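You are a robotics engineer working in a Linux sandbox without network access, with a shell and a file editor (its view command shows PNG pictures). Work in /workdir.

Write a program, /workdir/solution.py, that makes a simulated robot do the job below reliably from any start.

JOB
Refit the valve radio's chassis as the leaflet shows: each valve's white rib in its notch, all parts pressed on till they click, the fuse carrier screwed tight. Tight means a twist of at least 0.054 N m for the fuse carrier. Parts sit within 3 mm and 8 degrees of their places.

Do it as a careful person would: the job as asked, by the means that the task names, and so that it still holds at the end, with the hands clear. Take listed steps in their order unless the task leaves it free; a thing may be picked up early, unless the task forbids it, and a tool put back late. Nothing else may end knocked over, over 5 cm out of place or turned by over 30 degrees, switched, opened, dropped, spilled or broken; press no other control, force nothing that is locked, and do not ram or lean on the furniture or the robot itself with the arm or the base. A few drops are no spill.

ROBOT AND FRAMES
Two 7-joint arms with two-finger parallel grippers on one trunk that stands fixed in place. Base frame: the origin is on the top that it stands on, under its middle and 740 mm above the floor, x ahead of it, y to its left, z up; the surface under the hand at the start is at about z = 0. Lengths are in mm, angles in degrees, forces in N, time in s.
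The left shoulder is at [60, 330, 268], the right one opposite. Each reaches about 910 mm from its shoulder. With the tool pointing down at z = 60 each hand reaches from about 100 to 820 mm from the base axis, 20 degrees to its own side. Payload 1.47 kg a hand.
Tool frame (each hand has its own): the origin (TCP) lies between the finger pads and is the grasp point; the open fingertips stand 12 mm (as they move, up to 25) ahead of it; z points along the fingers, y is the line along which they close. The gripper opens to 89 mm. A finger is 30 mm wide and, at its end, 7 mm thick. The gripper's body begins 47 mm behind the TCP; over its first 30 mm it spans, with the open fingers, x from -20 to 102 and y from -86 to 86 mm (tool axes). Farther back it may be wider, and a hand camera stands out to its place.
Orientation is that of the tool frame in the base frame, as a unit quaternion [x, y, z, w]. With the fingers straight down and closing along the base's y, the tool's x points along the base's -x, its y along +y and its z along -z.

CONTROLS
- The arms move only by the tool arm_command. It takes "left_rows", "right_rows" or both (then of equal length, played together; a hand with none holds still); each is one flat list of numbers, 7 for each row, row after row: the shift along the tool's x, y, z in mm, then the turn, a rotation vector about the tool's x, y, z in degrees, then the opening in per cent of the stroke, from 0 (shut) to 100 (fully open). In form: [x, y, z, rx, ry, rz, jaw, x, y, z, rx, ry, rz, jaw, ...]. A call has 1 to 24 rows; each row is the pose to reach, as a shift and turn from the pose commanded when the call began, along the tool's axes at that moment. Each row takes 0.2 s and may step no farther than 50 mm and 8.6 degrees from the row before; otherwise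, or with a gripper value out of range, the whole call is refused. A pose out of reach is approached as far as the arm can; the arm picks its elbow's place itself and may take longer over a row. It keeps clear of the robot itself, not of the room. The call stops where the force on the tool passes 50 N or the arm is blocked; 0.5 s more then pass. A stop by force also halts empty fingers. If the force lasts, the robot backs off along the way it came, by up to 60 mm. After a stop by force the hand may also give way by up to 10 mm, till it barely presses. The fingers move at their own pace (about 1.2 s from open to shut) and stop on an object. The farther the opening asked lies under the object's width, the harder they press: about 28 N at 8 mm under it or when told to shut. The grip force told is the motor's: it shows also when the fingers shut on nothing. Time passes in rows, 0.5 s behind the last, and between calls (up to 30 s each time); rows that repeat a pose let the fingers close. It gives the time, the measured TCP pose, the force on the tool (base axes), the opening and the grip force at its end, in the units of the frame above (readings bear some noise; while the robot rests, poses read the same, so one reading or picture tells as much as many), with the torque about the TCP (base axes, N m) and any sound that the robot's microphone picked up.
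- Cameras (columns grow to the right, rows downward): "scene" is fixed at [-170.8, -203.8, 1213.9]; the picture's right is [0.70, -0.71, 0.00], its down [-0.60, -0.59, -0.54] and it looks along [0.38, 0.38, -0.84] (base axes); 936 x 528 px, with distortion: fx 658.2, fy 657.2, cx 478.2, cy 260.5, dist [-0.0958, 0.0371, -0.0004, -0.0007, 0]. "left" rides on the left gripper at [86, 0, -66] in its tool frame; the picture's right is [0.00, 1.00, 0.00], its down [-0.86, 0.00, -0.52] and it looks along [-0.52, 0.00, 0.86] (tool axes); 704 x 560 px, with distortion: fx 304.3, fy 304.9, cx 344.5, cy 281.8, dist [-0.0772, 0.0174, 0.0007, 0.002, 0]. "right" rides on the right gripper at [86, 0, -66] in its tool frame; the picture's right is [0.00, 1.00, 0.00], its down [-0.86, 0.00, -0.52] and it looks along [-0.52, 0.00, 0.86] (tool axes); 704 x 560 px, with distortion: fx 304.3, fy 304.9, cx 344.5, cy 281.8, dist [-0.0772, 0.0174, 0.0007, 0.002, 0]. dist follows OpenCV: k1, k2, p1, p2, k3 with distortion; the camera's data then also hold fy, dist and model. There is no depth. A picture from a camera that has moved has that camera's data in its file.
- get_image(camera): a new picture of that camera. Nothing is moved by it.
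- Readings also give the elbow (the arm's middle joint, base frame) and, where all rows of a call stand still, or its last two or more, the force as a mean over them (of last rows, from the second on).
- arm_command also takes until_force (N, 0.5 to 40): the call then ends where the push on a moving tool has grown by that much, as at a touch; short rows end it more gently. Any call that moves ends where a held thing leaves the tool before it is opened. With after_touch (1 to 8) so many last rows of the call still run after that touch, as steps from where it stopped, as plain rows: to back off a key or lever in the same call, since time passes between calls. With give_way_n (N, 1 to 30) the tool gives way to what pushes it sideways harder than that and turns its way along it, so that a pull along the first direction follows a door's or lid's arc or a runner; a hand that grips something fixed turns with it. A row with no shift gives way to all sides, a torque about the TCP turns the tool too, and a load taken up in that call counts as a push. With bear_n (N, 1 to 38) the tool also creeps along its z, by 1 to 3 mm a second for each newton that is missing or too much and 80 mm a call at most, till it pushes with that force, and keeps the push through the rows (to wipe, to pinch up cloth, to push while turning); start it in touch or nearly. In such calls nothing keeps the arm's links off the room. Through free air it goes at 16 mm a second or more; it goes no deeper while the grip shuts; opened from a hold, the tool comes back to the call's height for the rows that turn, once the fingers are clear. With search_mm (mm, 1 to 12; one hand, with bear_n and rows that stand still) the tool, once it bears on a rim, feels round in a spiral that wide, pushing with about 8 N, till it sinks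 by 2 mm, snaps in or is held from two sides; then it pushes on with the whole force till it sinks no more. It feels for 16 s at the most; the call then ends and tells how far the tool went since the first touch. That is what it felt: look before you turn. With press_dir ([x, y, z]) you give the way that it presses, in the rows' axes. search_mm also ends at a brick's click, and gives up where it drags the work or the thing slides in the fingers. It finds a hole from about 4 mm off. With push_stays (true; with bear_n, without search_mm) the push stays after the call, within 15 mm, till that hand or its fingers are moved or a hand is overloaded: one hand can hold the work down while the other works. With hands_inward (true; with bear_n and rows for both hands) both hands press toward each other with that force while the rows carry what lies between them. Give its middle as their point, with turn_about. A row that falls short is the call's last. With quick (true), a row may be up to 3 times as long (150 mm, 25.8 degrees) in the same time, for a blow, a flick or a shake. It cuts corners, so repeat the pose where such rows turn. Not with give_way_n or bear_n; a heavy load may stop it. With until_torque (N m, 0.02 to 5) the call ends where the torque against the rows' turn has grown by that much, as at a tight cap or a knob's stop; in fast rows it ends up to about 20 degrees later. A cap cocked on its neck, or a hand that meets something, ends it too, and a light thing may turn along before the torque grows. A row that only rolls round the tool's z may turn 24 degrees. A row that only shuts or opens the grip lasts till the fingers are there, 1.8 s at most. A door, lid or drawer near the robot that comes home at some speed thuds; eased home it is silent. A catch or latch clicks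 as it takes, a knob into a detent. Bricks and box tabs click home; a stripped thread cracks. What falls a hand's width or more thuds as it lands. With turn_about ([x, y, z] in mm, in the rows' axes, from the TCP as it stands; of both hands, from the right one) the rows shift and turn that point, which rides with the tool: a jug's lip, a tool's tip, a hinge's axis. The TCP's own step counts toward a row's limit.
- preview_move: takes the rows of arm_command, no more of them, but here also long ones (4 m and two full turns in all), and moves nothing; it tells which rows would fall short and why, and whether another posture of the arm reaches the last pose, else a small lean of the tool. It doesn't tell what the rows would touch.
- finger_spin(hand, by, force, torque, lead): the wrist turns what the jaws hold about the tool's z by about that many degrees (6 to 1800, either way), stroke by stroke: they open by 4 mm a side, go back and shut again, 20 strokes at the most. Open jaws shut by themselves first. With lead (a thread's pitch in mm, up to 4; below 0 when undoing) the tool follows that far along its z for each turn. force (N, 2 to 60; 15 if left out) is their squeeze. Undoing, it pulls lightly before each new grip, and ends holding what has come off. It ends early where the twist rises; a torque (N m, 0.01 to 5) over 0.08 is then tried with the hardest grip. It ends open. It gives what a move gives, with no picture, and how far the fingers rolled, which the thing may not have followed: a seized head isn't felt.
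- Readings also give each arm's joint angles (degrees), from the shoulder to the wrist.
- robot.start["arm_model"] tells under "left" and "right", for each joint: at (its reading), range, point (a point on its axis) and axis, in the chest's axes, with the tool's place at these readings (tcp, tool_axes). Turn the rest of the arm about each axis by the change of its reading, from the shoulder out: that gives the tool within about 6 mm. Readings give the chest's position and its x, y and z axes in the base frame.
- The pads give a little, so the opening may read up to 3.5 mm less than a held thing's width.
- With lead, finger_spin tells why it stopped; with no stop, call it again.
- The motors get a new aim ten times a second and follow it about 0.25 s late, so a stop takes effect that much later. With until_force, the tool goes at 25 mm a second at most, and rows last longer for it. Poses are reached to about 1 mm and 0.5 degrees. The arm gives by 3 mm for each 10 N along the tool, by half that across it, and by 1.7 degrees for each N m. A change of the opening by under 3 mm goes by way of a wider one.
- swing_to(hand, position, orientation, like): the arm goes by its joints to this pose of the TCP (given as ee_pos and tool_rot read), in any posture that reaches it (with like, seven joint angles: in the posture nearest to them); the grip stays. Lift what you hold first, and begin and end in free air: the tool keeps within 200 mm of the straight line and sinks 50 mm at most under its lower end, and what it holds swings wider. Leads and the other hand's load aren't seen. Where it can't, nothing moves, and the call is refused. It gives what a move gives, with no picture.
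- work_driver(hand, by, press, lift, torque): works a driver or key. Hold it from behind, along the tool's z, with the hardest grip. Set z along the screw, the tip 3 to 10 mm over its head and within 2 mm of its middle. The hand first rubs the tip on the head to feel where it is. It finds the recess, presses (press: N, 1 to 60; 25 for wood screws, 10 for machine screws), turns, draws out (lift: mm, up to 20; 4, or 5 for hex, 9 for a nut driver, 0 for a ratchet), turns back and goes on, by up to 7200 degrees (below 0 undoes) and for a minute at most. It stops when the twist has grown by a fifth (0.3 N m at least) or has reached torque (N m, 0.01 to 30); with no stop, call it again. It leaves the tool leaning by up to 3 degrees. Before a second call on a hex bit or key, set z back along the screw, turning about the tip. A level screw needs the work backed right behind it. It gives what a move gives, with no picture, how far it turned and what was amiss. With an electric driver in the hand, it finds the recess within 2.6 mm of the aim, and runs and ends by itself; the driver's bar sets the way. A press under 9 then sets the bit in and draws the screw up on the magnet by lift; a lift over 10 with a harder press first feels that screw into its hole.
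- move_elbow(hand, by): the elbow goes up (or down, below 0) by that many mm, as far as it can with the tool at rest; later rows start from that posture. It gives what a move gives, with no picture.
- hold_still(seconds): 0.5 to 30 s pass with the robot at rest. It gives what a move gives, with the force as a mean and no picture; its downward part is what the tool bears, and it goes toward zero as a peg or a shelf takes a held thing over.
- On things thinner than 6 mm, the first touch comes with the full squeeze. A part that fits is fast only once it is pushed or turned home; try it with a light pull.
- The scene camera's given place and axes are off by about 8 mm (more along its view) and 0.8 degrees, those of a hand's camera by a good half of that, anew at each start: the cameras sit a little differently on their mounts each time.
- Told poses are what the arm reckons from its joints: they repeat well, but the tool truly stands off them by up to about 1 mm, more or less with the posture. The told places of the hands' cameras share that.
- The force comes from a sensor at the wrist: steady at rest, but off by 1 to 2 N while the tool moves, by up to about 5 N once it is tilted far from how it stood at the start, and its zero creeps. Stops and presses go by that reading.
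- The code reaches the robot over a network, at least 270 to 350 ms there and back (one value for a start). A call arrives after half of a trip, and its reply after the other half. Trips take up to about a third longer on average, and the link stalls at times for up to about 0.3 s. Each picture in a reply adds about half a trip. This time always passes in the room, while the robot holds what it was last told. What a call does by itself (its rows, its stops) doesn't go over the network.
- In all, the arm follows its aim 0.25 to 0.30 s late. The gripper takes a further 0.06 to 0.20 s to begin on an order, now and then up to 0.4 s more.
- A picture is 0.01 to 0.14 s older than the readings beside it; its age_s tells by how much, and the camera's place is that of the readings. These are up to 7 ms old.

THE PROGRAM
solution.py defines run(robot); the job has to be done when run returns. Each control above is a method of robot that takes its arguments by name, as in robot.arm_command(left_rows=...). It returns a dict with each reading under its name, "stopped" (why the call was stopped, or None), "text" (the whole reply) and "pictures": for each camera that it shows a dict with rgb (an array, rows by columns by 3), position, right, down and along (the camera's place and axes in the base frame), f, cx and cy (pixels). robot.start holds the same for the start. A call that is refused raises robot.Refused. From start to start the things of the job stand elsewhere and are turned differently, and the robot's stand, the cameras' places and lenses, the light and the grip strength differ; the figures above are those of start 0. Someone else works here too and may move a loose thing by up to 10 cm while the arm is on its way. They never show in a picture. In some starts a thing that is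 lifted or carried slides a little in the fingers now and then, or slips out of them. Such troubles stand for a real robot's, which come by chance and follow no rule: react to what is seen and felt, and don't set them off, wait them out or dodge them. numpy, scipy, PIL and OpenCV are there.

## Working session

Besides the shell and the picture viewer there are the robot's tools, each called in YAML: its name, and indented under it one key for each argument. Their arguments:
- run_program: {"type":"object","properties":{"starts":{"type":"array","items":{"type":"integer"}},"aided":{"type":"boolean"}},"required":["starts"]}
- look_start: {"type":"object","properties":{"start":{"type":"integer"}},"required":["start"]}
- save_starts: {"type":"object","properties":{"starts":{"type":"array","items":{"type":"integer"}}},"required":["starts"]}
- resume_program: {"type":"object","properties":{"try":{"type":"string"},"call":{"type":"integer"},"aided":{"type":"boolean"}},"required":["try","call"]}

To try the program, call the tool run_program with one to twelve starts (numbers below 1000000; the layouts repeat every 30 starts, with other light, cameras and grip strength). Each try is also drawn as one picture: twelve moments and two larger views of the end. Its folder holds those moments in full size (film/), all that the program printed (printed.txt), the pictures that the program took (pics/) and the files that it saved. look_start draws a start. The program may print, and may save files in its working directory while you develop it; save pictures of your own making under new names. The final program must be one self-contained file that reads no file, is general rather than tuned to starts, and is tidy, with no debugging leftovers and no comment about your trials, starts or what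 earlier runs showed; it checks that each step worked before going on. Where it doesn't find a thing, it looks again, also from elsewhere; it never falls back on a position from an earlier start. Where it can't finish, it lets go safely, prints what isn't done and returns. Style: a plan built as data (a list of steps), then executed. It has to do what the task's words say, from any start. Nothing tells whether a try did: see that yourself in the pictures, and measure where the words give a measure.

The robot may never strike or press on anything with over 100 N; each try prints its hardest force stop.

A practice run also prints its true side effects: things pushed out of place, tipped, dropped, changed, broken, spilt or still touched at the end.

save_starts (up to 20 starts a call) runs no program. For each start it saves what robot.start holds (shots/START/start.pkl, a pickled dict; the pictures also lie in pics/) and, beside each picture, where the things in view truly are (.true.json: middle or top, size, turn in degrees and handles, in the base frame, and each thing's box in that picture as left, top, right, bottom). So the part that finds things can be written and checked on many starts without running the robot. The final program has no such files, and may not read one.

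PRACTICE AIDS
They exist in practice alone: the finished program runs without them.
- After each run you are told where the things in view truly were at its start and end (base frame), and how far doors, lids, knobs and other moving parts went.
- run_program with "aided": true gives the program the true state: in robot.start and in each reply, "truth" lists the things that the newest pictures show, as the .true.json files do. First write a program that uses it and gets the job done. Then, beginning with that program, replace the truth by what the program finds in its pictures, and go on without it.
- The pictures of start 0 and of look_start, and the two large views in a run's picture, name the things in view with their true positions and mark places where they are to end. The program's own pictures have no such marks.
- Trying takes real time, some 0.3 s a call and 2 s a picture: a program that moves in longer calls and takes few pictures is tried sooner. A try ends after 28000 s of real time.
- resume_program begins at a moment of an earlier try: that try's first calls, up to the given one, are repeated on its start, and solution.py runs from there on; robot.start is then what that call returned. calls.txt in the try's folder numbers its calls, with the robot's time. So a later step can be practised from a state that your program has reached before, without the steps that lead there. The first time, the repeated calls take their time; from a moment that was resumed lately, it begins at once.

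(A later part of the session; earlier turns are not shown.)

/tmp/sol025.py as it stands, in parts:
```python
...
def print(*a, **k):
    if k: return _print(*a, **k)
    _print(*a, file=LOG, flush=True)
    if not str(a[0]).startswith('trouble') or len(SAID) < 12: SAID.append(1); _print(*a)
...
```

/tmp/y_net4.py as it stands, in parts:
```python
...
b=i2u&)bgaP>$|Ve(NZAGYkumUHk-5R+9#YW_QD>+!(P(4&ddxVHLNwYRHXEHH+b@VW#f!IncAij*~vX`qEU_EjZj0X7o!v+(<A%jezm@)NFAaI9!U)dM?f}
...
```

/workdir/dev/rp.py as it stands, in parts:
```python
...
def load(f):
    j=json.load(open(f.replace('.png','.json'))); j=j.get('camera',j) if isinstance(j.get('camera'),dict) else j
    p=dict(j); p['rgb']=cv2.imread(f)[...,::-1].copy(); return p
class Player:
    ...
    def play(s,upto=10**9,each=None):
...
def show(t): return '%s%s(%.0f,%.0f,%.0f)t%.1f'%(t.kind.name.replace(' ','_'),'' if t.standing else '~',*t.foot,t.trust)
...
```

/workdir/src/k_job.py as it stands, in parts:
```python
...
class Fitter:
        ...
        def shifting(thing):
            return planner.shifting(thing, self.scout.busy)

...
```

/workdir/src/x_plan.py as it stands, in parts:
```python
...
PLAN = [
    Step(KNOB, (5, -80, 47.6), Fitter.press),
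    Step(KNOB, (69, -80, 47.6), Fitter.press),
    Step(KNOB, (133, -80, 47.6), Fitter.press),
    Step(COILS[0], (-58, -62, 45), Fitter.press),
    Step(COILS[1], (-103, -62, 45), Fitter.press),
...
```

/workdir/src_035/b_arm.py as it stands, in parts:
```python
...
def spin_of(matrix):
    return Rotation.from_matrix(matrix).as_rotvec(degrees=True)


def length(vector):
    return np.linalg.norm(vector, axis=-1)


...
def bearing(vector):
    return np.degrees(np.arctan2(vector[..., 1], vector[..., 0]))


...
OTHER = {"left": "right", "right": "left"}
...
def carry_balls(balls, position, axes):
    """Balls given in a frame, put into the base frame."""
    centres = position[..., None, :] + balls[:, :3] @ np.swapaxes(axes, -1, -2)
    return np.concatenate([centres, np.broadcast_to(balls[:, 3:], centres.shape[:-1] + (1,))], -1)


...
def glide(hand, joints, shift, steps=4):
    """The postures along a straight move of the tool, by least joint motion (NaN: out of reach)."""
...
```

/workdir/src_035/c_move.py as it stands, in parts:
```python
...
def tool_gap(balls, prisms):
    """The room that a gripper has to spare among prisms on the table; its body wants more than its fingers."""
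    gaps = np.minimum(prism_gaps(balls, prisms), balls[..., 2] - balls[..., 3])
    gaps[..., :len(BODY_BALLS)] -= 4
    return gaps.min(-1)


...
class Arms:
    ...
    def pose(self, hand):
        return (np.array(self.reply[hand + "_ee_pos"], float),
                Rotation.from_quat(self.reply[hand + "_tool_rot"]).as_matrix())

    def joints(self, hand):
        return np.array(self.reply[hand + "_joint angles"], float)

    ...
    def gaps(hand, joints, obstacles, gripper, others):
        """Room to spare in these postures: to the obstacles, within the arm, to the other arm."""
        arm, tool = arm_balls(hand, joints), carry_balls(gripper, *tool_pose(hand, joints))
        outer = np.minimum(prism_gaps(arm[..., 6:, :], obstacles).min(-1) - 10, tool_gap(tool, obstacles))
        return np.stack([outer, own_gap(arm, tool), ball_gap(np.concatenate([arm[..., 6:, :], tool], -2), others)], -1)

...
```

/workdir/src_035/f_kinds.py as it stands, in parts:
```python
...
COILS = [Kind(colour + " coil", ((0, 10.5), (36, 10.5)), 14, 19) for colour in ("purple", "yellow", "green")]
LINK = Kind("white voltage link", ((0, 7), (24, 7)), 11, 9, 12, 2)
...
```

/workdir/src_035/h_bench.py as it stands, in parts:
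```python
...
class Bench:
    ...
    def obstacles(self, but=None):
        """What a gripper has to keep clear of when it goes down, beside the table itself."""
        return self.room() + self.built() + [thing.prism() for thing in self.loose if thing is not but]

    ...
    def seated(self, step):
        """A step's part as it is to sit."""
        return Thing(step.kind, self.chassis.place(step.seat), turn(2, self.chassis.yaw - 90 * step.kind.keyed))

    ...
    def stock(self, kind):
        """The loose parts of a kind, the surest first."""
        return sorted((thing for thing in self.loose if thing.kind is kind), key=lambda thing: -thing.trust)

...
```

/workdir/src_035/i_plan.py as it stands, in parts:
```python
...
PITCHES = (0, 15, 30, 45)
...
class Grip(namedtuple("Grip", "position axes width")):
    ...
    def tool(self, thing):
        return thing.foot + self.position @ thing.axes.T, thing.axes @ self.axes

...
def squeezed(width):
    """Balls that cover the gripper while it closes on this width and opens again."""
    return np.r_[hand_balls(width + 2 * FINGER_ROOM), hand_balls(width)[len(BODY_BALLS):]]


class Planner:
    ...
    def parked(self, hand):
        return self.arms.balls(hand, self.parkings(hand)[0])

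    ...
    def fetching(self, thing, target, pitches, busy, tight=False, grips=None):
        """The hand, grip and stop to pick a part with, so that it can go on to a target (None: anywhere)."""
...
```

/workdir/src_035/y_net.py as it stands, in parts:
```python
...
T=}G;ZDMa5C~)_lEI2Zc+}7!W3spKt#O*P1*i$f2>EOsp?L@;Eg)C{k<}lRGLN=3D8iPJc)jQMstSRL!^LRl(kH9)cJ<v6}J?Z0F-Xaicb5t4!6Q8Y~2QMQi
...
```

```bash
cd /workdir; cat dev/replay.py dev/rp.py | head -60; python3 - <<'E'
import json,glob,numpy as np,cv2,os
for run,n in (('036_start390',14),('036_start400',50)):
    fs=sorted(glob.glob(f'runs/{run}/pics/*_left.json'))[-n:]
    print(run)
    for f in fs:
        j=json.load(open(f)); print(os.path.basename(f)[:3], np.round(j['position']), np.round(j['along'],2), np.round(j['right'],2))
ims=[]
for run,idx in (('036_start390',(-4,-3,-2)),('036_start400',(-22,-21,-1))):
    fs=sorted(glob.glob(f'runs/{run}/pics/*_left.png'))
    ims.append(np.hstack([cv2.resize(cv2.imread(fs[i]),None,fx=0.75,fy=0.75) for i in idx]))
cv2.imwrite('pics/f036.png',np.vstack(ims))
E
grep -n "LINK\|COILS" src/f_kinds.py; sed -n 1,75p src/g_parts.py
```

```text
import sys; sys.path.insert(0,'/workdir/dev')
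from core import *
import pickle
def recs(run):
    f=open(f'/workdir/runs/{run}/rec.pkl','rb'); R=[]
    try:
        while 1: R.append(pickle.load(f))
    except (EOFError,pickle.UnpicklingError): return R
_IDX={}
def picture(run,r):
    if run not in _IDX: _IDX[run]=[(f,np.array(json.load(open(f))['position'])) for f in sorted(glob.glob(f'/workdir/runs/{run}/pics/*_*t.json'))]
    c=[f for f,p in _IDX[run] if f.endswith(r['hand']+'.json') and length(p-r['pic']['position'])<.09]
    if c: return cv2.imread(min(c,key=lambda f:abs(int(os.path.basename(f).split('_')[0])-r['call']))[:-5]+'.png')[...,::-1].copy()
import os
LAYERS=unpack_network()
def tnear(r,k,p,lim=15):
    c=[t for t in r['truth'] if k.name.endswith(t['name'].replace(' wave','')) and length(np.array(t['centre'])-p)<lim]
    return c[0] if c else None
def replay(run,want):
    R=recs(run); C=Chassis(); C.guess(*R[0]['state'][[12,13,15]]); B=Bench.__new__(Bench); B.chassis=C; B.leaflet=R[0]['leaflet']; B.edges=np.array([900,1200])
    for r in R:
        rgb=picture(run,r)
        if rgb is None: continue
        B.fitted=[Step(KINDS[k],s,None) for k,s in r['fitted']]; pic={**r['pic'],'rgb':rgb,'position':r['tcp'][0]+r['tcp'][1]@(86.4,0,-66.3)}
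        v=View(r['hand'],pic,screens(r),C.mount(r['hand'])); C.fit(v,B.built()); v.correct(C.mount(r['hand']))
        if want(r):
            loose=[Thing(KINDS[k],f,A) for k,f,A,*_ in r['loose']]; held=Thing(KINDS[r['held'][0]],*r['held'][1:]) if r['held'] else None
            yield r,B,Sighting(v,LAYERS,B.screens(),loose+[B.seated(s) for s in B.fitted]+[held]*bool(held)),loose,held
"""replay the pictures of a clean run through Bench.look"""
from mock1 import *
def load(f):
    j=json.load(open(f.replace('.png','.json'))); j=j.get('camera',j) if isinstance(j.get('camera'),dict) else j
    p=dict(j); p['rgb']=cv2.imread(f)[...,::-1].copy(); return p
class Player:
    def __init__(s,run):
        s.n=int(run.split('start')[1])%30; s.files=sorted(glob.glob(f'/workdir/runs/{run}/pics/*.png')); s.m=m=Mock(s.n)
        m.start=dict(m.start); m.start['pictures']={f.split('_')[-1][:-4]:load(f) for f in s.files[:3]}
        s.job=m.job=Fitter(m); m.get_image=lambda camera:{'pictures':{camera:s.pic}}; s.b=s.job.bench; s.views=[s.job.scout.first_views['scene']]
    def at(s,f,opening=88.8):
        h=f.split('_')[-1][:-4]; s.pic=p=load(f); m=s.m; A=np.array([p['right'],p['down'],p['along']]).T; R=Rotation.from_matrix(A@s.job.scout.sights[h].T).as_matrix(); P=np.array(p['position'])-R@CAMERA
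        Q=postures(h,P,R); c=np.nan_to_num(posture_cost(Q)+abs(Q[:,1])*.2,nan=np.inf); m.q[h]=Q[c.argmin()]; m.q[OTHER[h]]=np.array([-70,-20,0,110,0,90,0.]); m.op[h]=opening
        s.job.arms.reply=m.rep(); s.job.arms.aim[h]=s.job.arms.pose(h); s.hand=h; s.P=P; return h
    def play(s,upto=10**9,each=None):
        for f in s.files[3:]:
            k=int(f.split('/')[-1].split('_')[0])
            if k>upto: break
            if k<=getattr(s,'k',0): continue
            s.k=k; h=s.at(f)
            if s.b.leaflet is None:
                s.views.append(s.b.view(h))
                if len(s.views)>=4 and s.b.locate(s.views): s.b.measure_edges(s.views)
                continue
            s.sight=s.b.look(h)
            if len(s.views)<20: s.views.append(s.sight.view); s.b.measure_edges(s.views)
            if each: each(k,s)
def show(t): return '%s%s(%.0f,%.0f,%.0f)t%.1f'%(t.kind.name.replace(' ','_'),'' if t.standing else '~',*t.foot,t.trust)
if __name__=='__main__':
    P=Player(sys.argv[1]); pat=sys.argv[3]
    def each(k,s): print(k,s.hand[0],s.P.round(),' '.join(show(t) for t in s.b.loose if re.search(pat,t.kind.name) or s.b.off_chassis(t.middle)<5))
    P.play(int(sys.argv[2]),each); print(P.b.edges,P.b.leaflet,P.b.chassis.state[12:]); print(' '.join(map(show,P.b.loose)))
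036_start390
328 [413. 255. 256.] [ 0.26  0.09 -0.96] [-0.32  0.95  0.  ]
331 [410. 256. 256.] [ 0.26  0.1  -0.96] [-0.35  0.94  0.  ]
333 [411. 252. 145.] [ 0.25  0.12 -0.96] [-0.42  0.91  0.  ]
337 [412. 258. 256.] [ 0.27  0.07 -0.96] [-0.27  0.96 -0.  ]
341 [409. 256. 257.] [ 0.26  0.1  -0.96] [-0.36  0.93 -0.  ]
343 [411. 254. 145.] [ 0.25  0.11 -0.96] [-0.38  0.92  0.  ]
347 [384. 270. 233.] [ 0.51  0.08 -0.86] [-0.16  0.99 -0.  ]
350 [410. 254. 256.] [ 0.25  0.11 -0.96] [-0.39  0.92  0.  ]
352 [411. 256. 145.] [ 0.26  0.1  -0.96] [-0.36  0.93  0.  ]
356 [412. 257. 256.] [ 0.26  0.08 -0.96] [-0.29  0.96  0.  ]
358 [412. 257. 145.] [ 0.26  0.08 -0.96] [-0.29  0.96  0.  ]
363 [415. 247. 256.] [ 0.24  0.14 -0.96] [-0.5   0.86  0.  ]
365 [411. 250. 144.] [ 0.25  0.13 -0.96] [-0.44  0.9   0.  ]
369 [414. 255. 256.] [ 0.26  0.09 -0.96] [-0.33  0.95 -0.  ]
036_start400
030 [270. 200. 350.] [-0.02 -0.01 -1.  ] [ 0.32 -0.95 -0.  ]
032 [340. 137. 345.] [-0.21  0.47 -0.86] [-0.91 -0.41 -0.  ]
035 [265. 354. 287.] [ 0.34 -0.63 -0.69] [0.88 0.47 0.  ]
067 [215. 669. 345.] [-0.09 -0.26 -0.96] [ 0.95 -0.3  -0.01]
070 [494. 478. 319.] [-0.08  0.51 -0.86] [-0.99 -0.15  0.  ]
074 [ 117. -133.  374.] [ 0.1   0.26 -0.96] [-0.93  0.38  0.  ]
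077 [251. 501. 281.] [-0.87 -0.07 -0.48] [ 0.08 -1.    0.  ]
080 [ 57. 210. 372.] [ 0.01 -0.02 -1.  ] [ 0.73  0.69 -0.  ]
083 [459. 598. 319.] [ 0.55  0.47 -0.69] [-0.65  0.76  0.  ]
165 [ 324. -265.  227.] [-0.14  0.5  -0.85] [-0.97 -0.26  0.  ]
167 [ 324. -265.  118.] [-0.14  0.5  -0.85] [-0.97 -0.26  0.  ]
173 [452. 300. 226.] [-0.3   0.42 -0.85] [-0.81 -0.58 -0.  ]
179 [452. 300. 227.] [-0.3   0.42 -0.85] [-0.81 -0.58 -0.  ]
183 [118. 446. 288.] [-0.12 -0.03 -0.99] [-0.26  0.97 -0.  ]
185 [ 50. 434. 176.] [-0.12 -0.04 -0.99] [-0.26  0.97 -0.  ]
191 [-146.  437.  159.] [ 0.97 -0.   -0.24] [ 0.  1. -0.]
193 [-84. 437.  56.] [ 0.97  0.   -0.24] [-0.  1. -0.]
199 [-31. 434. 281.] [ 0.24  0.   -0.97] [ 0. -1. -0.]
201 [ 31. 434. 178.] [ 0.24 -0.   -0.97] [ 0. -1.  0.]
207 [-24. 434. 281.] [ 0.23 -0.   -0.97] [-0. -1.  0.]
209 [ 36. 433. 180.] [ 0.24 -0.   -0.97] [-0. -1.  0.]
215 [-147.  433.  159.] [ 0.97 -0.   -0.24] [0. 1. 0.]
217 [-85. 434.  56.] [ 0.97 -0.   -0.24] [0. 1. 0.]
222 [242. 485. 182.] [-0.9  -0.24 -0.36] [ 0.26 -0.96 -0.  ]
226 [242. 482. 182.] [-0.9  -0.24 -0.36] [ 0.26 -0.96 -0.  ]
231 [118. 448. 288.] [-0.12 -0.03 -0.99] [-0.26  0.97  0.  ]
234 [ 50. 432. 176.] [-0.12 -0.03 -0.99] [-0.26  0.97  0.  ]
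239 [-146.  432.  159.] [ 0.97 -0.   -0.24] [ 0.  1. -0.]
241 [-85. 432.  58.] [ 0.97 -0.   -0.24] [ 0.  1. -0.]
247 [242. 485. 182.] [-0.9  -0.24 -0.35] [ 0.26 -0.97 -0.  ]
253 [-22. 434. 281.] [ 0.24 -0.   -0.97] [ 0. -1.  0.]
255 [ 37. 435. 179.] [ 0.24 -0.   -0.97] [ 0. -1.  0.]
271 [-146.  434.  173.] [ 0.93 -0.   -0.36] [0. 1. 0.]
274 [-85. 434.  70.] [ 0.93 -0.   -0.36] [0. 1. 0.]
286 [244. 484. 182.] [-0.9  -0.24 -0.36] [ 0.26 -0.97  0.  ]
290 [-146.  433.  159.] [ 0.97 -0.   -0.24] [ 0.  1. -0.]
292 [-88. 432.  57.] [ 0.97 -0.   -0.24] [ 0.  1. -0.]
297 [242. 484. 182.] [-0.9  -0.24 -0.35] [ 0.26 -0.97  0.  ]
299 [178. 466.  71.] [-0.9  -0.24 -0.35] [ 0.26 -0.97  0.  ]
304 [242. 483. 182.] [-0.9  -0.24 -0.35] [ 0.26 -0.97  0.  ]
309 [118. 450. 289.] [-0.12 -0.03 -0.99] [-0.26  0.97 -0.  ]
311 [ 53. 432. 177.] [-0.12 -0.03 -0.99] [-0.26  0.97 -0.  ]
317 [242. 482. 182.] [-0.9  -0.24 -0.35] [ 0.26 -0.97 -0.  ]
322 [242. 482. 182.] [-0.9  -0.24 -0.35] [ 0.26 -0.97 -0.  ]
328 [119. 448. 288.] [-0.12 -0.03 -0.99] [-0.26  0.97 -0.  ]
330 [ 50. 433. 176.] [-0.12 -0.03 -0.99] [-0.26  0.97 -0.  ]
335 [-23. 435. 281.] [ 0.24  0.   -0.97] [ 0. -1. -0.]
337 [ 38. 435. 179.] [ 0.24  0.   -0.97] [ 0. -1.  0.]
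343 [-24. 432. 282.] [ 0.24  0.   -0.97] [ 0. -1.  0.]
345 [ 36. 432. 180.] [ 0.24 -0.   -0.97] [ 0. -1.  0.]
50:COILS = [Kind(colour + " coil", ((0, 10.5), (36, 10.5)), 14, 19) for colour in ("purple", "yellow", "green")]
51:LINK = Kind("white voltage link", ((0, 7), (24, 7)), 11, 9, 12, 2)
60:KINDS = [KNOB, *COILS, LINK, FUSE, CAPACITOR, FILTER, BLUE, GOLD, RED, SILVER, BLACK, CAN, BLOCK]

@dataclass(eq=False)
class Thing:
    """One part, where it was last seen."""
    kind: Kind
    foot: np.ndarray
    axes: np.ndarray
    doubt: float = 0.0      # how far off its place may be
    trust: float = 0.0      # how much speaks for its being there
    sense: float = 0.0      # for a part that lies or has lain, how much speaks for this end being its top
    seen: int = 0           # the number of the last look that showed it
    stripes: np.ndarray = field(default_factory=lambda: np.zeros((2, 180)))
    failed: list = field(default_factory=list)      # the hands and tool axes with which it has been tried
    misfits: list = field(default_factory=list)     # the steps in whose place it has not become fast

    @property
    def middle(self):
        return self.foot + self.axes[:, 2] * self.kind.height / 2

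    @property
    def standing(self):
        return self.axes[2, 2] > 0.95

    def rings(self, count=24):
        return self.foot + self.kind.rings(count) @ self.axes.T

    def prism(self):
        kind, top = self.kind, self.rings(8)[..., 2].max()
        if abs(self.axes[2, 2]) < 0.95:
            return prism(self.middle, (kind.height / 2, max(kind.radius, kind.breadth)), bearing(self.axes[:, 2]), top)
        if kind.breadth:
            return prism(self.middle, (kind.radius, kind.breadth), bearing(self.axes[:, 0]), top)
        return prism(self.middle, (0, 0), 0, top, kind.radius)

    def moved(self, change):
        """The same part shifted, and turned about its middle."""
        axes = spin(change[3:]) @ self.axes
        return Thing(self.kind, self.middle + change[:3] - axes[:, 2] * self.kind.height / 2, axes)

    def balls(self):
        return carry_balls(self.kind.balls(), self.foot, self.axes)

    def overlaps(self, other):
        return ball_gap(self.balls(), other.balls()) < -8

    def reversed(self):
        """The same lying part with its ends exchanged."""
        return replace(self, foot=2 * self.middle - self.foot, axes=turn(2, 180) @ self.axes)

    def agree_on_top(self, other):
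        """Let a new sight vote on which end is the top; returns it, turned as the vote has gone."""
        opposed = self.axes[:, 2] @ other.axes[:, 2] < 0
        self.sense += -other.sense if opposed else other.sense
        if self.sense < 0:
            turned = self.reversed()
            self.foot, self.axes, self.sense = turned.foot, turned.axes, -self.sense
            return other
        return other.reversed() if opposed else other

    def merge(self, other):
        """Take in a new sight of the same part."""
        self.trust = min(self.trust + other.trust, 4)
        if not self.standing:
            other = self.agree_on_top(other)
        moved = length(other.middle - self.middle) > 4 + 2 * (self.doubt + other.doubt)
        self.stripes = other.stripes + self.stripes * (not moved)
        if moved or other.doubt < self.doubt + 0.3:
            self.foot, self.doubt = other.foot, other.doubt
            if not self.standing:
                self.axes = other.axes
            elif self.kind.breadth:
                change = bearing(other.axes[:, 0]) - bearing(self.axes[:, 0])
                self.axes = turn(2, wrap(change, 360 / self.kind.symmetry)) @ self.axes
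```

View /workdir/pics/f036.png

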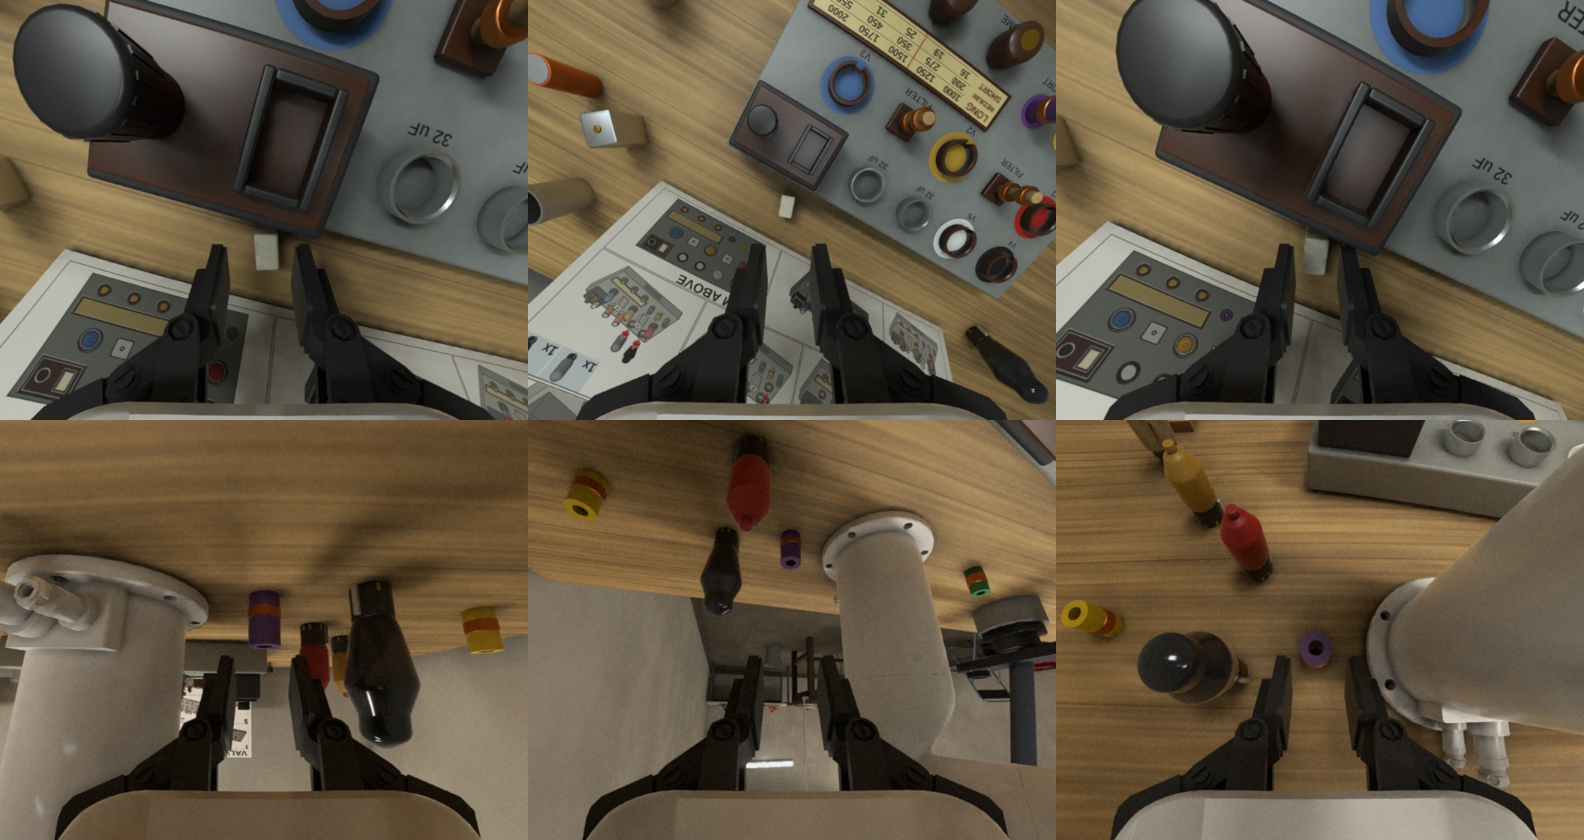

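```bash
cd /workdir/dev; cat > t97.py <<'E'
from rp import *
P=Player('036_start390'); b=P.b; pl=P.job.planner
def each(k,s):
    if k<300: return
    for t in b.stock(LINK)[:1]:
        R=s.job.arms.pose('left')[1]
        print(k,s.P.round(),show(t),'yaw %.0f doubt %.1f'%(bearing(t.axes[:,0]),t.doubt),[show(o) for o in b.loose if o is not t and length(o.middle-t.middle)<150])
        if getattr(s,'g',None):
            g=s.g; pos,ax=g.tool(t); balls=carry_balls(squeezed(g.width),pos,ax)
            print('    gaps',[(i,round(float(tool_gap(balls,[o])),1)) for i,o in enumerate(b.obstacles(but=t)) if tool_gap(balls,[o])<6],'planned axes',tool_gap(carry_balls(squeezed(g.width),pos,s.ax),b.obstacles(but=t)).round(1), 'shift',(pos-s.pos).round(1), 'spin',length(spin_of(ax.T@s.ax)).round())
        if s.P[2]<100 or not getattr(s,'g',None):
            w=pl.fetching(t,b.seated(PLAN[7]),PITCHES,'left') or pl.shifting(t,'left')
            s.g=w and w[1]
            if w: s.pos,s.ax=w[1].tool(t); print('   plan',w[0],s.pos.round(),s.ax[:,2].round(2),'cost',w[2].cost,'lift',w[2].lift,'room',tool_gap(carry_balls(squeezed(w[1].width),s.pos,s.ax),b.obstacles(but=t)))
P.play(10**9,each); print(b.leaflet)
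E
cat > t98.py <<'E'
from rp import *
P=Player('036_start400'); b=P.b; pl=P.job.planner
P.play(186); t=b.stock(COILS[0])[0]; print(show(t),[show(o) for o in b.loose if length(o.middle-t.middle)<200])
def rep(w):
    if not w: return print('none')
    h,g,st=w; pos,ax=g.tool(t); way=glide(h,st.joints[None],-st.lift[None],3)
    sp=P.job.arms.gaps(h,way,b.obstacles(but=t),squeezed(g.width),pl.parked(OTHER[h]))
    print(h,pos.round(),'z',ax[:,2].round(2),'y',ax[:,1].round(2),'cost',st.cost.round(),'lift',st.lift.round(),'spare',sp.min(1).round(),way[0,-1].round())
    return ax
for rem in (0,80,130,200):
    keep=b.loose; b.loose=[o for o in keep if o is t or length(o.middle-t.middle)>rem]; t.failed=[]
    print('removed within',rem); rep(pl.fetching(t,b.seated(PLAN[3]),PITCHES,'left'))
    for i in range(3 if rem in (80,130) else 1):
        w=pl.shifting(t,'left'); ax=rep(w)
        if w: t.failed.append((w[0],ax))
    b.loose=keep
E
(OMP_NUM_THREADS=1 timeout 100 python3 t97.py > /tmp/a.txt 2>&1 &  OMP_NUM_THREADS=1 timeout 100 python3 t98.py > /tmp/b.txt 2>&1; wait); cut -c1-200 /tmp/a.txt | head -70; cat /tmp/b.txt; grep -n "def own_gap" -A14 ../src/b_arm.py; grep -n "ARM_FEET" ../src/e_room.py ../src/b_arm.py
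```

```text
300 [471. 280. 170.] white_voltage_link(467,278,0)t4.0 yaw 119 doubt 0.9 []
   plan left [471. 280.  38.] [-0.23 -0.12 -0.97] cost 22.02548213885415 lift [  0.   0. 132.] room 5.8923797607421875
302 [471. 280.  59.] white_voltage_link(467,278,0)t4.0 yaw 119 doubt 1.1 []
    gaps [(13, 5.9)] planned axes 5.9 shift [0. 0. 0.] spin 0.0
   plan left [471. 280.  38.] [-0.23 -0.12 -0.97] cost 21.93451284823128 lift [  0.   0. 132.] room 5.8923797607421875
306 [477. 276. 170.] white_voltage_link(468,278,0)t4.0 yaw 111 doubt 1.2 []
    gaps [] planned axes 7.0 shift [ 1.1 -0.3  0. ] spin 8.0
309 [472. 279. 170.] white_voltage_link(468,278,0)t4.0 yaw 114 doubt 1.3 []
    gaps [] planned axes 6.8 shift [ 0.9 -0.3  0. ] spin 5.0
311 [472. 280.  59.] white_voltage_link(466,278,0)t4.0 yaw 106 doubt 1.0 []
    gaps [] planned axes 5.2 shift [-0.7 -1.3  0. ] spin 13.0
   plan left [466. 278.  35.] [ 0.  0. -1.] cost 35.74325746019204 lift [  0.   0. 132.] room 2.108449935913086
315 [475. 275. 170.] white_voltage_link(467,278,0)t4.0 yaw 118 doubt 1.3 []
    gaps [(13, 5.3), (14, 1.8), (31, 0.7)] planned axes 2.7 shift [0.8 0.4 0. ] spin 12.0
317 [475. 275.  59.] white_voltage_link(467,278,0)t4.0 yaw 116 doubt 0.7 []
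    gaps [(13, 5.8), (14, 1.9), (31, 1.5)] planned axes 2.8 shift [0.9 0.5 0. ] spin 11.0
   plan left [467. 278.  35.] [ 0.  0. -1.] cost 36.63396609134593 lift [  0.   0. 132.] room 1.5047836303710938
322 [471. 280. 170.] white_voltage_link(467,278,0)t4.0 yaw 116 doubt 0.9 []
    gaps [(13, 5.8), (14, 1.9), (31, 1.5)] planned axes 1.5 shift [0. 0. 0.] spin 0.0
324 [471. 280.  59.] white_voltage_link(467,278,0)t4.0 yaw 110 doubt 1.1 []
    gaps [(14, 1.9)] planned axes 1.5 shift [-0.6 -0.7  0. ] spin 6.0
   plan left [467. 278.  35.] [ 0.  0. -1.] cost 35.102285108658776 lift [  0.   0. 132.] room 1.8670063018798828
328 [476. 276. 170.] white_voltage_link(468,278,0)t4.0 yaw 111 doubt 1.2 []
    gaps [(14, 2.5), (31, 5.3)] planned axes 2.6 shift [1.1 0.7 0. ] spin 1.0
331 [472. 279. 170.] white_voltage_link(468,278,0)t4.0 yaw 115 doubt 1.3 []
    gaps [(14, 2.5), (31, 1.8)] planned axes 2.9 shift [1.5 0.8 0. ] spin 5.0
333 [471. 280.  59.] white_voltage_link(467,277,0)t4.0 yaw 110 doubt 1.1 []
    gaps [(14, 1.8)] planned axes 1.7 shift [-0.2 -0.1  0. ] spin 0.0
   plan left [467. 277.  35.] [ 0.  0. -1.] cost 34.94723205799912 lift [  0.   0. 132.] room 1.757669448852539
337 [476. 276. 170.] white_voltage_link(468,278,0)t4.0 yaw 113 doubt 1.2 []
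    gaps [(14, 2.2), (31, 3.9)] planned axes 2.4 shift [0.9 0.4 0. ] spin 3.0
341 [471. 280. 170.] white_voltage_link(469,279,0)t4.0 yaw 112 doubt 1.3 []
    gaps [(14, 3.0), (31, 3.6)] planned axes 3.2 shift [2.1 1.3 0. ] spin 3.0
343 [472. 279.  59.] white_voltage_link(467,278,0)t4.0 yaw 111 doubt 1.0 []
    gaps [(14, 1.8)] planned axes 1.8 shift [0.1 0.2 0. ] spin 1.0
   plan left [467. 278.  35.] [ 0.  0. -1.] cost 37.19834280517845 lift [  0.   0. 132.] room 1.7647819519042969
347 [469. 284. 167.] white_voltage_link(468,278,0)t4.0 yaw 113 doubt 1.1 []
    gaps [(14, 2.3), (31, 3.8)] planned axes 2.5 shift [1.1 0.1 0. ] spin 2.0
350 [472. 279. 170.] white_voltage_link(469,279,0)t4.0 yaw 111 doubt 1.4 []
    gaps [(14, 3.2), (31, 4.2)] planned axes 3.3 shift [2.2 1.  0. ] spin 1.0
352 [473. 280.  58.] white_voltage_link(467,278,0)t4.0 yaw 110 doubt 1.2 []
    gaps [(14, 1.9)] planned axes 1.8 shift [0.1 0.3 0. ] spin 0.0
   plan left [467. 278.  35.] [ 0.  0. -1.] cost 35.73356590309024 lift [  0.   0. 132.] room 1.8740253448486328
356 [475. 276. 170.] white_voltage_link(468,278,0)t4.0 yaw 118 doubt 1.3 []
    gaps [(13, 5.8), (14, 2.2), (31, 0.1)] planned axes 2.6 shift [1.1 0.3 0. ] spin 8.0
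358 [476. 276.  59.] white_voltage_link(469,279,0)t4.0 yaw 121 doubt 0.8 []
    gaps [(14, 3.1), (31, -1.5)] planned axes 3.7 shift [2.6 1.5 0. ] spin 10.0
   plan left [473. 281.  38.] [-0.22 -0.13 -0.97] cost 18.754734493640512 lift [  0.   0. 132.] room 7.436103820800781
363 [472. 281. 170.] white_voltage_link(468,278,0)t4.0 yaw 108 doubt 1.2 []
    gaps [] planned axes 6.4 shift [-1. -2.  0.] spin 13.0
365 [471. 280.  58.] white_voltage_link(467,278,0)t4.0 yaw 106 doubt 1.1 []
    gaps [] planned axes 4.9 shift [-2.5 -2.5  0. ] spin 14.0
   plan left [467. 278.  35.] [ 0.  0. -1.] cost 34.54731301754613 lift [  0.   0. 132.] room 2.0739059448242188
369 [477. 276. 170.] white_voltage_link(468,278,0)t4.0 yaw 111 doubt 1.2 []
    gaps [(14, 2.7), (31, 4.7)] planned axes 3.2 shift [1.6 0.2 0. ] spin 5.0
[np.float64(517.0), np.float64(351.0), np.float64(0.0)]
purple_coil(60,436,0)t4.0 ['gold_valve(192,538,0)t0.0', 'red_valve(131,488,0)t2.4', 'purple_coil(60,436,0)t4.0', 'black_valve(43,503,0)t4.0', 'yellow_coil(84,617,0)t3.8']
removed within 0
none
left [ 68. 438.  51.] z [-0.59 -0.16 -0.79] y [-0.26  0.97  0.  ] cost 32.0 lift [ 77.  20. 132.] spare [[  4.  25. 362.]] [-51. -25.   5. 177. -19.  63. 162.]
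removed within 80
left [ 56. 442.  43.] z [ 0.25 -0.43 -0.87] y [0.87 0.5  0.  ] cost 29.0 lift [  0.   0. 132.] spare [[ 15.  30. 311.]] [-105.  -24.    0.  175.    9.   58.    8.]
left [ 56. 442.  43.] z [ 0.25 -0.43 -0.87] y [0.87 0.5  0.  ] cost 29.0 lift [  0.   0. 132.] spare [[ 15.  30. 311.]] [-105.  -24.    0.  175.    9.   58.    8.]
left [ 60. 443.  43.] z [-0.   -0.5  -0.87] y [ 1. -0.  0.] cost 38.0 lift [  0.   0. 132.] spare [[  5.  38. 324.]] [-90. -22.  -0. 173.  -0.  58.   0.]
left [ 51. 441.  42.] z [ 0.61 -0.35 -0.71] y [0.5  0.87 0.  ] cost 32.0 lift [  0.   0. 132.] spare [[  9.  28. 362.]] [-124.   -8.   -2.  168.   18.   63.    9.]
removed within 130
left [ 60. 443.  43.] z [-0.   -0.5  -0.87] y [ 1. -0.  0.] cost 25.0 lift [  0.   0. 132.] spare [[ 15.  38. 324.]] [-90. -22.  -0. 173.  -0.  58.   0.]
left [ 60. 443.  43.] z [-0.   -0.5  -0.87] y [ 1. -0.  0.] cost 25.0 lift [  0.   0. 132.] spare [[ 15.  38. 324.]] [-90. -22.  -0. 173.  -0.  58.   0.]
left [ 56. 442.  43.] z [ 0.25 -0.43 -0.87] y [0.87 0.5  0.  ] cost 29.0 lift [  0.   0. 132.] spare [[ 15.  30. 311.]] [-105.  -24.    0.  175.    9.   58.    8.]
left [ 63. 442.  43.] z [-0.25 -0.43 -0.87] y [ 0.87 -0.5   0.  ] cost 30.0 lift [  0.   0. 132.] spare [[ 15.  30. 317.]] [-74. -24.  -1. 175.  -9.  58.  -8.]
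removed within 200
left [ 60. 443.  43.] z [-0.   -0.5  -0.87] y [ 1. -0.  0.] cost 25.0 lift [  0.   0. 132.] spare [[ 15.  38. 324.]] [-90. -22.  -0. 173.  -0.  58.   0.]
left [ 60. 443.  43.] z [-0.   -0.5  -0.87] y [ 1. -0.  0.] cost 25.0 lift [  0.   0. 132.] spare [[ 15.  38. 324.]] [-90. -22.  -0. 173.  -0.  58.   0.]
138:def own_gap(arm, hand):
139-    """The least distance between the parts of one arm that can meet."""
140-    return np.min([ball_gap(hand, arm[..., :24, :]), ball_gap(arm[..., 23:, :], arm[..., :14, :]),
141-                   ball_gap(arm[..., 20:23, :], arm[..., :10, :])], 0)
142-
143-
144-def postures(hand, position, axes):
145-    """All postures that reach the given poses, over a grid of last joint angles (NaN: none)."""
146-    last = np.arange(-171.0, 172, 3)
147-    position, axes = position[..., None, :], axes[..., None, :, :]
148-    wrist_axes = axes @ turn(2, -last) @ turn(0, 90)
149-    reach = position - FLANGE * axes[..., 2] - wrist_axes @ np.array([76.0, 97, 0]) - SHOULDER[hand]
150-    upper, fore, found = math.hypot(293, 52.5), math.hypot(342.5, 77.5), []
151-    with np.errstate(invalid="ignore", divide="ignore"):
152-        bend = np.arccos((length(reach) ** 2 - upper ** 2 - fore ** 2) / (2 * upper * fore))
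../src/e_room.py:6:ARM_FEET = [each for x, y, _ in SHOULDER.values()
```

```bash
cd /workdir/dev; cat > t97.py <<'E'
from rp import *
P=Player('036_start390'); b=P.b; pl=P.job.planner; up=sys.argv[1]=='1'
_at=P.at
def at(f,opening=88.8):
    k=int(f.split('/')[-1].split('_')[0])
    if k>=260 and up: b.upset=LINK
    if k>=260:
        im=cv2.imread(f); row=im[345].astype(int).sum(-1); l=np.flatnonzero(row[:345]<75); r=np.flatnonzero(row[345:]<75)
        P.px=(r[0]+345-l[-1]) if len(l) and len(r) else 0
        opening=24 if P.px<95 else 34 if P.px<140 else 88.8
    return _at(f,opening)
P.at=at
def each(k,s):
    if k<262: return
    print(k,s.P.round(),'px',s.px,'toolyaw %.0f'%bearing(s.job.arms.pose('left')[1][:,1]),[(show(t),'yaw %.0f/%.0f d%.1f'%(bearing(t.axes[:,0]),bearing(t.axes[:,2]),t.doubt)) for t in b.loose if length(t.middle-(468,278,10))<70])
P.play(10**9,each)
E
(OMP_NUM_THREADS=1 timeout 100 python3 t97.py 0 > /tmp/a.txt 2>&1 &  OMP_NUM_THREADS=1 timeout 100 python3 t97.py 1 > /tmp/b.txt 2>&1; wait); cut -c1-190 /tmp/a.txt | head -42; echo; cut -c1-190 /tmp/b.txt | head -42; sed -n 195,240p ../runs/036_start390/calls.txt | tr '\n' ';'
```

```text
265 [471. 280. 170.] px 73 toolyaw 108 [('white_voltage_link(468,279,0)t3.4', 'yaw 120/0 d1.2')]
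267 [472. 281.  59.] px 48 toolyaw 118 [('white_voltage_link(468,279,0)t4.0', 'yaw 120/0 d1.4')]
271 [476. 276. 170.] px 105 toolyaw 107 [('white_voltage_link(468,278,0)t4.0', 'yaw 112/0 d1.2')]
274 [471. 279. 170.] px 73 toolyaw 111 [('white_voltage_link(469,278,0)t4.0', 'yaw 112/0 d1.4')]
276 [472. 280.  58.] px 50 toolyaw 112 [('white_voltage_link(472,275,0)t4.0', 'yaw -165/0 d0.7')]
280 [476. 275. 169.] px 103 toolyaw 106 [('white_voltage_link(472,275,0)t4.0', 'yaw -165/0 d0.9')]
283 [476. 275.  59.] px 101 toolyaw 106 [('white_voltage_link(468,279,0)t4.0', 'yaw 114/0 d0.7')]
287 [471. 279. 170.] px 0 toolyaw 113 [('white_voltage_link(468,279,0)t4.0', 'yaw 114/0 d0.9')]
289 [471. 279.  59.] px 50 toolyaw 113 [('white_voltage_link(472,275,0)t4.0', 'yaw -165/0 d0.8')]
293 [475. 276. 170.] px 102 toolyaw 104 [('white_voltage_link(472,275,0)t4.0', 'yaw -165/0 d1.0')]
295 [475. 276.  59.] px 100 toolyaw 104 [('white_voltage_link(467,278,0)t4.0', 'yaw 118/0 d0.7')]
300 [471. 280. 170.] px 300 toolyaw 117 [('white_voltage_link(467,278,0)t4.0', 'yaw 118/0 d0.9')]
302 [471. 280.  59.] px 50 toolyaw 117 [('white_voltage_link(472,275,0)t4.0', 'yaw -163/0 d0.8')]
306 [477. 276. 170.] px 103 toolyaw 108 [('white_voltage_link(468,278,0)t4.0', 'yaw 111/0 d1.2')]
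309 [472. 279. 170.] px 72 toolyaw 110 [('white_voltage_link(468,278,0)t4.0', 'yaw 114/0 d1.3')]
311 [472. 280.  59.] px 52 toolyaw 114 [('white_voltage_link(472,275,0)t4.0', 'yaw -166/0 d0.8')]
315 [475. 275. 170.] px 106 toolyaw 103 [('white_voltage_link(472,275,0)t4.0', 'yaw -166/0 d1.0')]
317 [475. 275.  59.] px 101 toolyaw 103 [('white_voltage_link(467,278,0)t4.0', 'yaw 116/0 d0.7')]
322 [471. 280. 170.] px 71 toolyaw 116 [('white_voltage_link(467,278,0)t4.0', 'yaw 116/0 d0.9')]
324 [471. 280.  59.] px 49 toolyaw 116 [('white_voltage_link(472,275,0)t4.0', 'yaw -163/0 d0.7')]
328 [476. 276. 170.] px 107 toolyaw 108 [('white_voltage_link(468,278,0)t4.0', 'yaw 111/0 d1.2')]
331 [472. 279. 170.] px 73 toolyaw 110 [('white_voltage_link(468,278,0)t4.0', 'yaw 115/0 d1.3')]
333 [471. 280.  59.] px 49 toolyaw 114 [('white_voltage_link(472,275,0)t4.0', 'yaw -165/0 d0.7')]
337 [476. 276. 170.] px 104 toolyaw 105 [('white_voltage_link(472,275,0)t4.0', 'yaw -165/0 d0.9')]
341 [471. 280. 170.] px 72 toolyaw 111 [('white_voltage_link(469,279,0)t4.0', 'yaw 112/0 d1.3')]
343 [472. 279.  59.] px 70 toolyaw 112 [('white_voltage_link(472,274,0)t4.0', 'yaw -165/0 d0.8')]
347 [469. 284. 167.] px 101 toolyaw 99 [('white_voltage_link(468,278,0)t4.0', 'yaw 113/0 d1.1')]
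350 [472. 279. 170.] px 0 toolyaw 112 [('white_voltage_link(469,279,0)t4.0', 'yaw 111/0 d1.4')]
352 [473. 280.  58.] px 50 toolyaw 111 [('white_voltage_link(472,275,0)t4.0', 'yaw -164/0 d0.8')]
356 [475. 276. 170.] px 0 toolyaw 106 [('white_voltage_link(468,278,0)t4.0', 'yaw 118/0 d1.3')]
358 [476. 276.  59.] px 100 toolyaw 106 [('white_voltage_link(469,279,0)t4.0', 'yaw 121/0 d0.8')]
363 [472. 281. 170.] px 72 toolyaw 120 [('white_voltage_link(468,278,0)t4.0', 'yaw 108/0 d1.2')]
365 [471. 280.  58.] px 49 toolyaw 116 [('white_voltage_link(472,275,0)t4.0', 'yaw 19/0 d0.8')]
369 [477. 276. 170.] px 103 toolyaw 109 [('white_voltage_link(468,278,0)t4.0', 'yaw -69/0 d1.2')]

265 [471. 280. 170.] px 73 toolyaw 108 [('white_voltage_link(468,279,0)t3.4', 'yaw 118/0 d1.2')]
267 [472. 281.  59.] px 48 toolyaw 118 [('white_voltage_link(472,275,0)t4.0', 'yaw -164/0 d0.8')]
271 [476. 276. 170.] px 105 toolyaw 107 [('white_voltage_link(468,278,0)t4.0', 'yaw 112/0 d1.2')]
274 [471. 279. 170.] px 73 toolyaw 111 [('white_voltage_link(469,278,0)t4.0', 'yaw 112/0 d1.4')]
276 [472. 280.  58.] px 50 toolyaw 112 [('white_voltage_link(472,275,0)t4.0', 'yaw -168/0 d0.8')]
280 [476. 275. 169.] px 103 toolyaw 106 [('white_voltage_link(472,275,0)t4.0', 'yaw -168/0 d1.0')]
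283 [476. 275.  59.] px 101 toolyaw 106 [('white_voltage_link(468,278,0)t4.0', 'yaw 113/0 d0.7')]
287 [471. 279. 170.] px 0 toolyaw 113 [('white_voltage_link(468,278,0)t4.0', 'yaw 113/0 d0.9')]
289 [471. 279.  59.] px 50 toolyaw 113 [('white_voltage_link(472,275,0)t4.0', 'yaw -166/0 d0.7')]
293 [475. 276. 170.] px 102 toolyaw 104 [('white_voltage_link(472,275,0)t4.0', 'yaw -166/0 d0.9')]
295 [475. 276.  59.] px 100 toolyaw 104 [('white_voltage_link(467,278,0)t4.0', 'yaw 117/0 d0.7')]
300 [471. 280. 170.] px 300 toolyaw 117 [('white_voltage_link(467,278,0)t4.0', 'yaw 117/0 d0.9')]
302 [471. 280.  59.] px 50 toolyaw 117 [('white_voltage_link(472,275,0)t4.0', 'yaw -163/0 d0.8')]
306 [477. 276. 170.] px 103 toolyaw 108 [('white_voltage_link(468,278,0)t4.0', 'yaw 111/0 d1.2')]
309 [472. 279. 170.] px 72 toolyaw 110 [('white_voltage_link(468,278,0)t4.0', 'yaw 114/0 d1.3')]
311 [472. 280.  59.] px 52 toolyaw 114 [('white_voltage_link(472,275,0)t4.0', 'yaw -166/0 d0.8')]
315 [475. 275. 170.] px 106 toolyaw 103 [('white_voltage_link(472,275,0)t4.0', 'yaw -166/0 d1.0')]
317 [475. 275.  59.] px 101 toolyaw 103 [('white_voltage_link(467,278,0)t4.0', 'yaw 116/0 d0.7')]
322 [471. 280. 170.] px 71 toolyaw 116 [('white_voltage_link(467,278,0)t4.0', 'yaw 116/0 d0.9')]
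324 [471. 280.  59.] px 49 toolyaw 116 [('white_voltage_link(472,275,0)t4.0', 'yaw -163/0 d0.8')]
328 [476. 276. 170.] px 107 toolyaw 108 [('white_voltage_link(468,278,0)t4.0', 'yaw 111/0 d1.2')]
331 [472. 279. 170.] px 73 toolyaw 110 [('white_voltage_link(468,278,0)t4.0', 'yaw 115/0 d1.3')]
333 [471. 280.  59.] px 49 toolyaw 114 [('white_voltage_link(472,275,0)t4.0', 'yaw -165/0 d0.7')]
337 [476. 276. 170.] px 104 toolyaw 105 [('white_voltage_link(472,275,0)t4.0', 'yaw -165/0 d0.9')]
341 [471. 280. 170.] px 72 toolyaw 111 [('white_voltage_link(469,279,0)t4.0', 'yaw 112/0 d1.3')]
343 [472. 279.  59.] px 70 toolyaw 112 [('white_voltage_link(472,274,0)t4.0', 'yaw -165/0 d0.8')]
347 [469. 284. 167.] px 101 toolyaw 99 [('white_voltage_link(468,278,0)t4.0', 'yaw 113/0 d1.1')]
350 [472. 279. 170.] px 0 toolyaw 112 [('white_voltage_link(469,279,0)t4.0', 'yaw 111/0 d1.4')]
352 [473. 280.  58.] px 50 toolyaw 111 [('white_voltage_link(472,275,0)t4.0', 'yaw -164/0 d0.8')]
356 [475. 276. 170.] px 0 toolyaw 106 [('white_voltage_link(468,278,0)t4.0', 'yaw 118/0 d1.3')]
358 [476. 276.  59.] px 100 toolyaw 106 [('white_voltage_link(469,279,0)t4.0', 'yaw 121/0 d0.8')]
363 [472. 281. 170.] px 72 toolyaw 120 [('white_voltage_link(468,278,0)t4.0', 'yaw 116/0 d1.2')]
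365 [471. 280.  58.] px 49 toolyaw 116 [('white_voltage_link(472,275,0)t4.0', 'yaw -162/0 d0.7')]
369 [477. 276. 170.] px 103 toolyaw 109 [('white_voltage_link(468,278,0)t4.0', 'yaw 111/0 d1.2')]
195 454.9 s get_image;196 459.2 s swing_to;197 459.5 s get_image;198 463.2 s swing_to;199 465.9 s swing_to;200 466.2 s get_image;201 469.7 s swing_to;202 472.1 s swing_to;203 474.3 s swing_to;204 474.7 s get_image;205 476.9 s swing_to;206 478.3 s swing_to;207 481.3 s swing_to;208 481.6 s get_image;209 483.9 s swing_to;210 485.2 s swing_to;211 486.8 s swing_to;212 488.9 s swing_to;213 490.4 s swing_to;214 492.1 s swing_to;215 492.4 s get_image;216 496.7 s swing_to;217 497.1 s get_image;218 502.9 s swing_to;219 504.6 s arm_command;220 505.0 s get_image;221 507.9 s swing_to;222 509.4 s arm_command;223 509.9 s get_image;224 513.2 s arm_command;225 513.6 s get_image;226 516.5 s arm_command;227 518.2 s swing_to;228 520.1 s arm_command;229 520.5 s get_image;230 523.3 s swing_to;231 525.2 s arm_command;232 525.6 s get_image;233 529.1 s arm_command;234 529.5 s get_image;235 532.4 s arm_command;236 534.0 s swing_to;237 535.7 s arm_command;238 536.1 s get_image;239 539.5 s arm_command;240 539.9 s get_image;
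```

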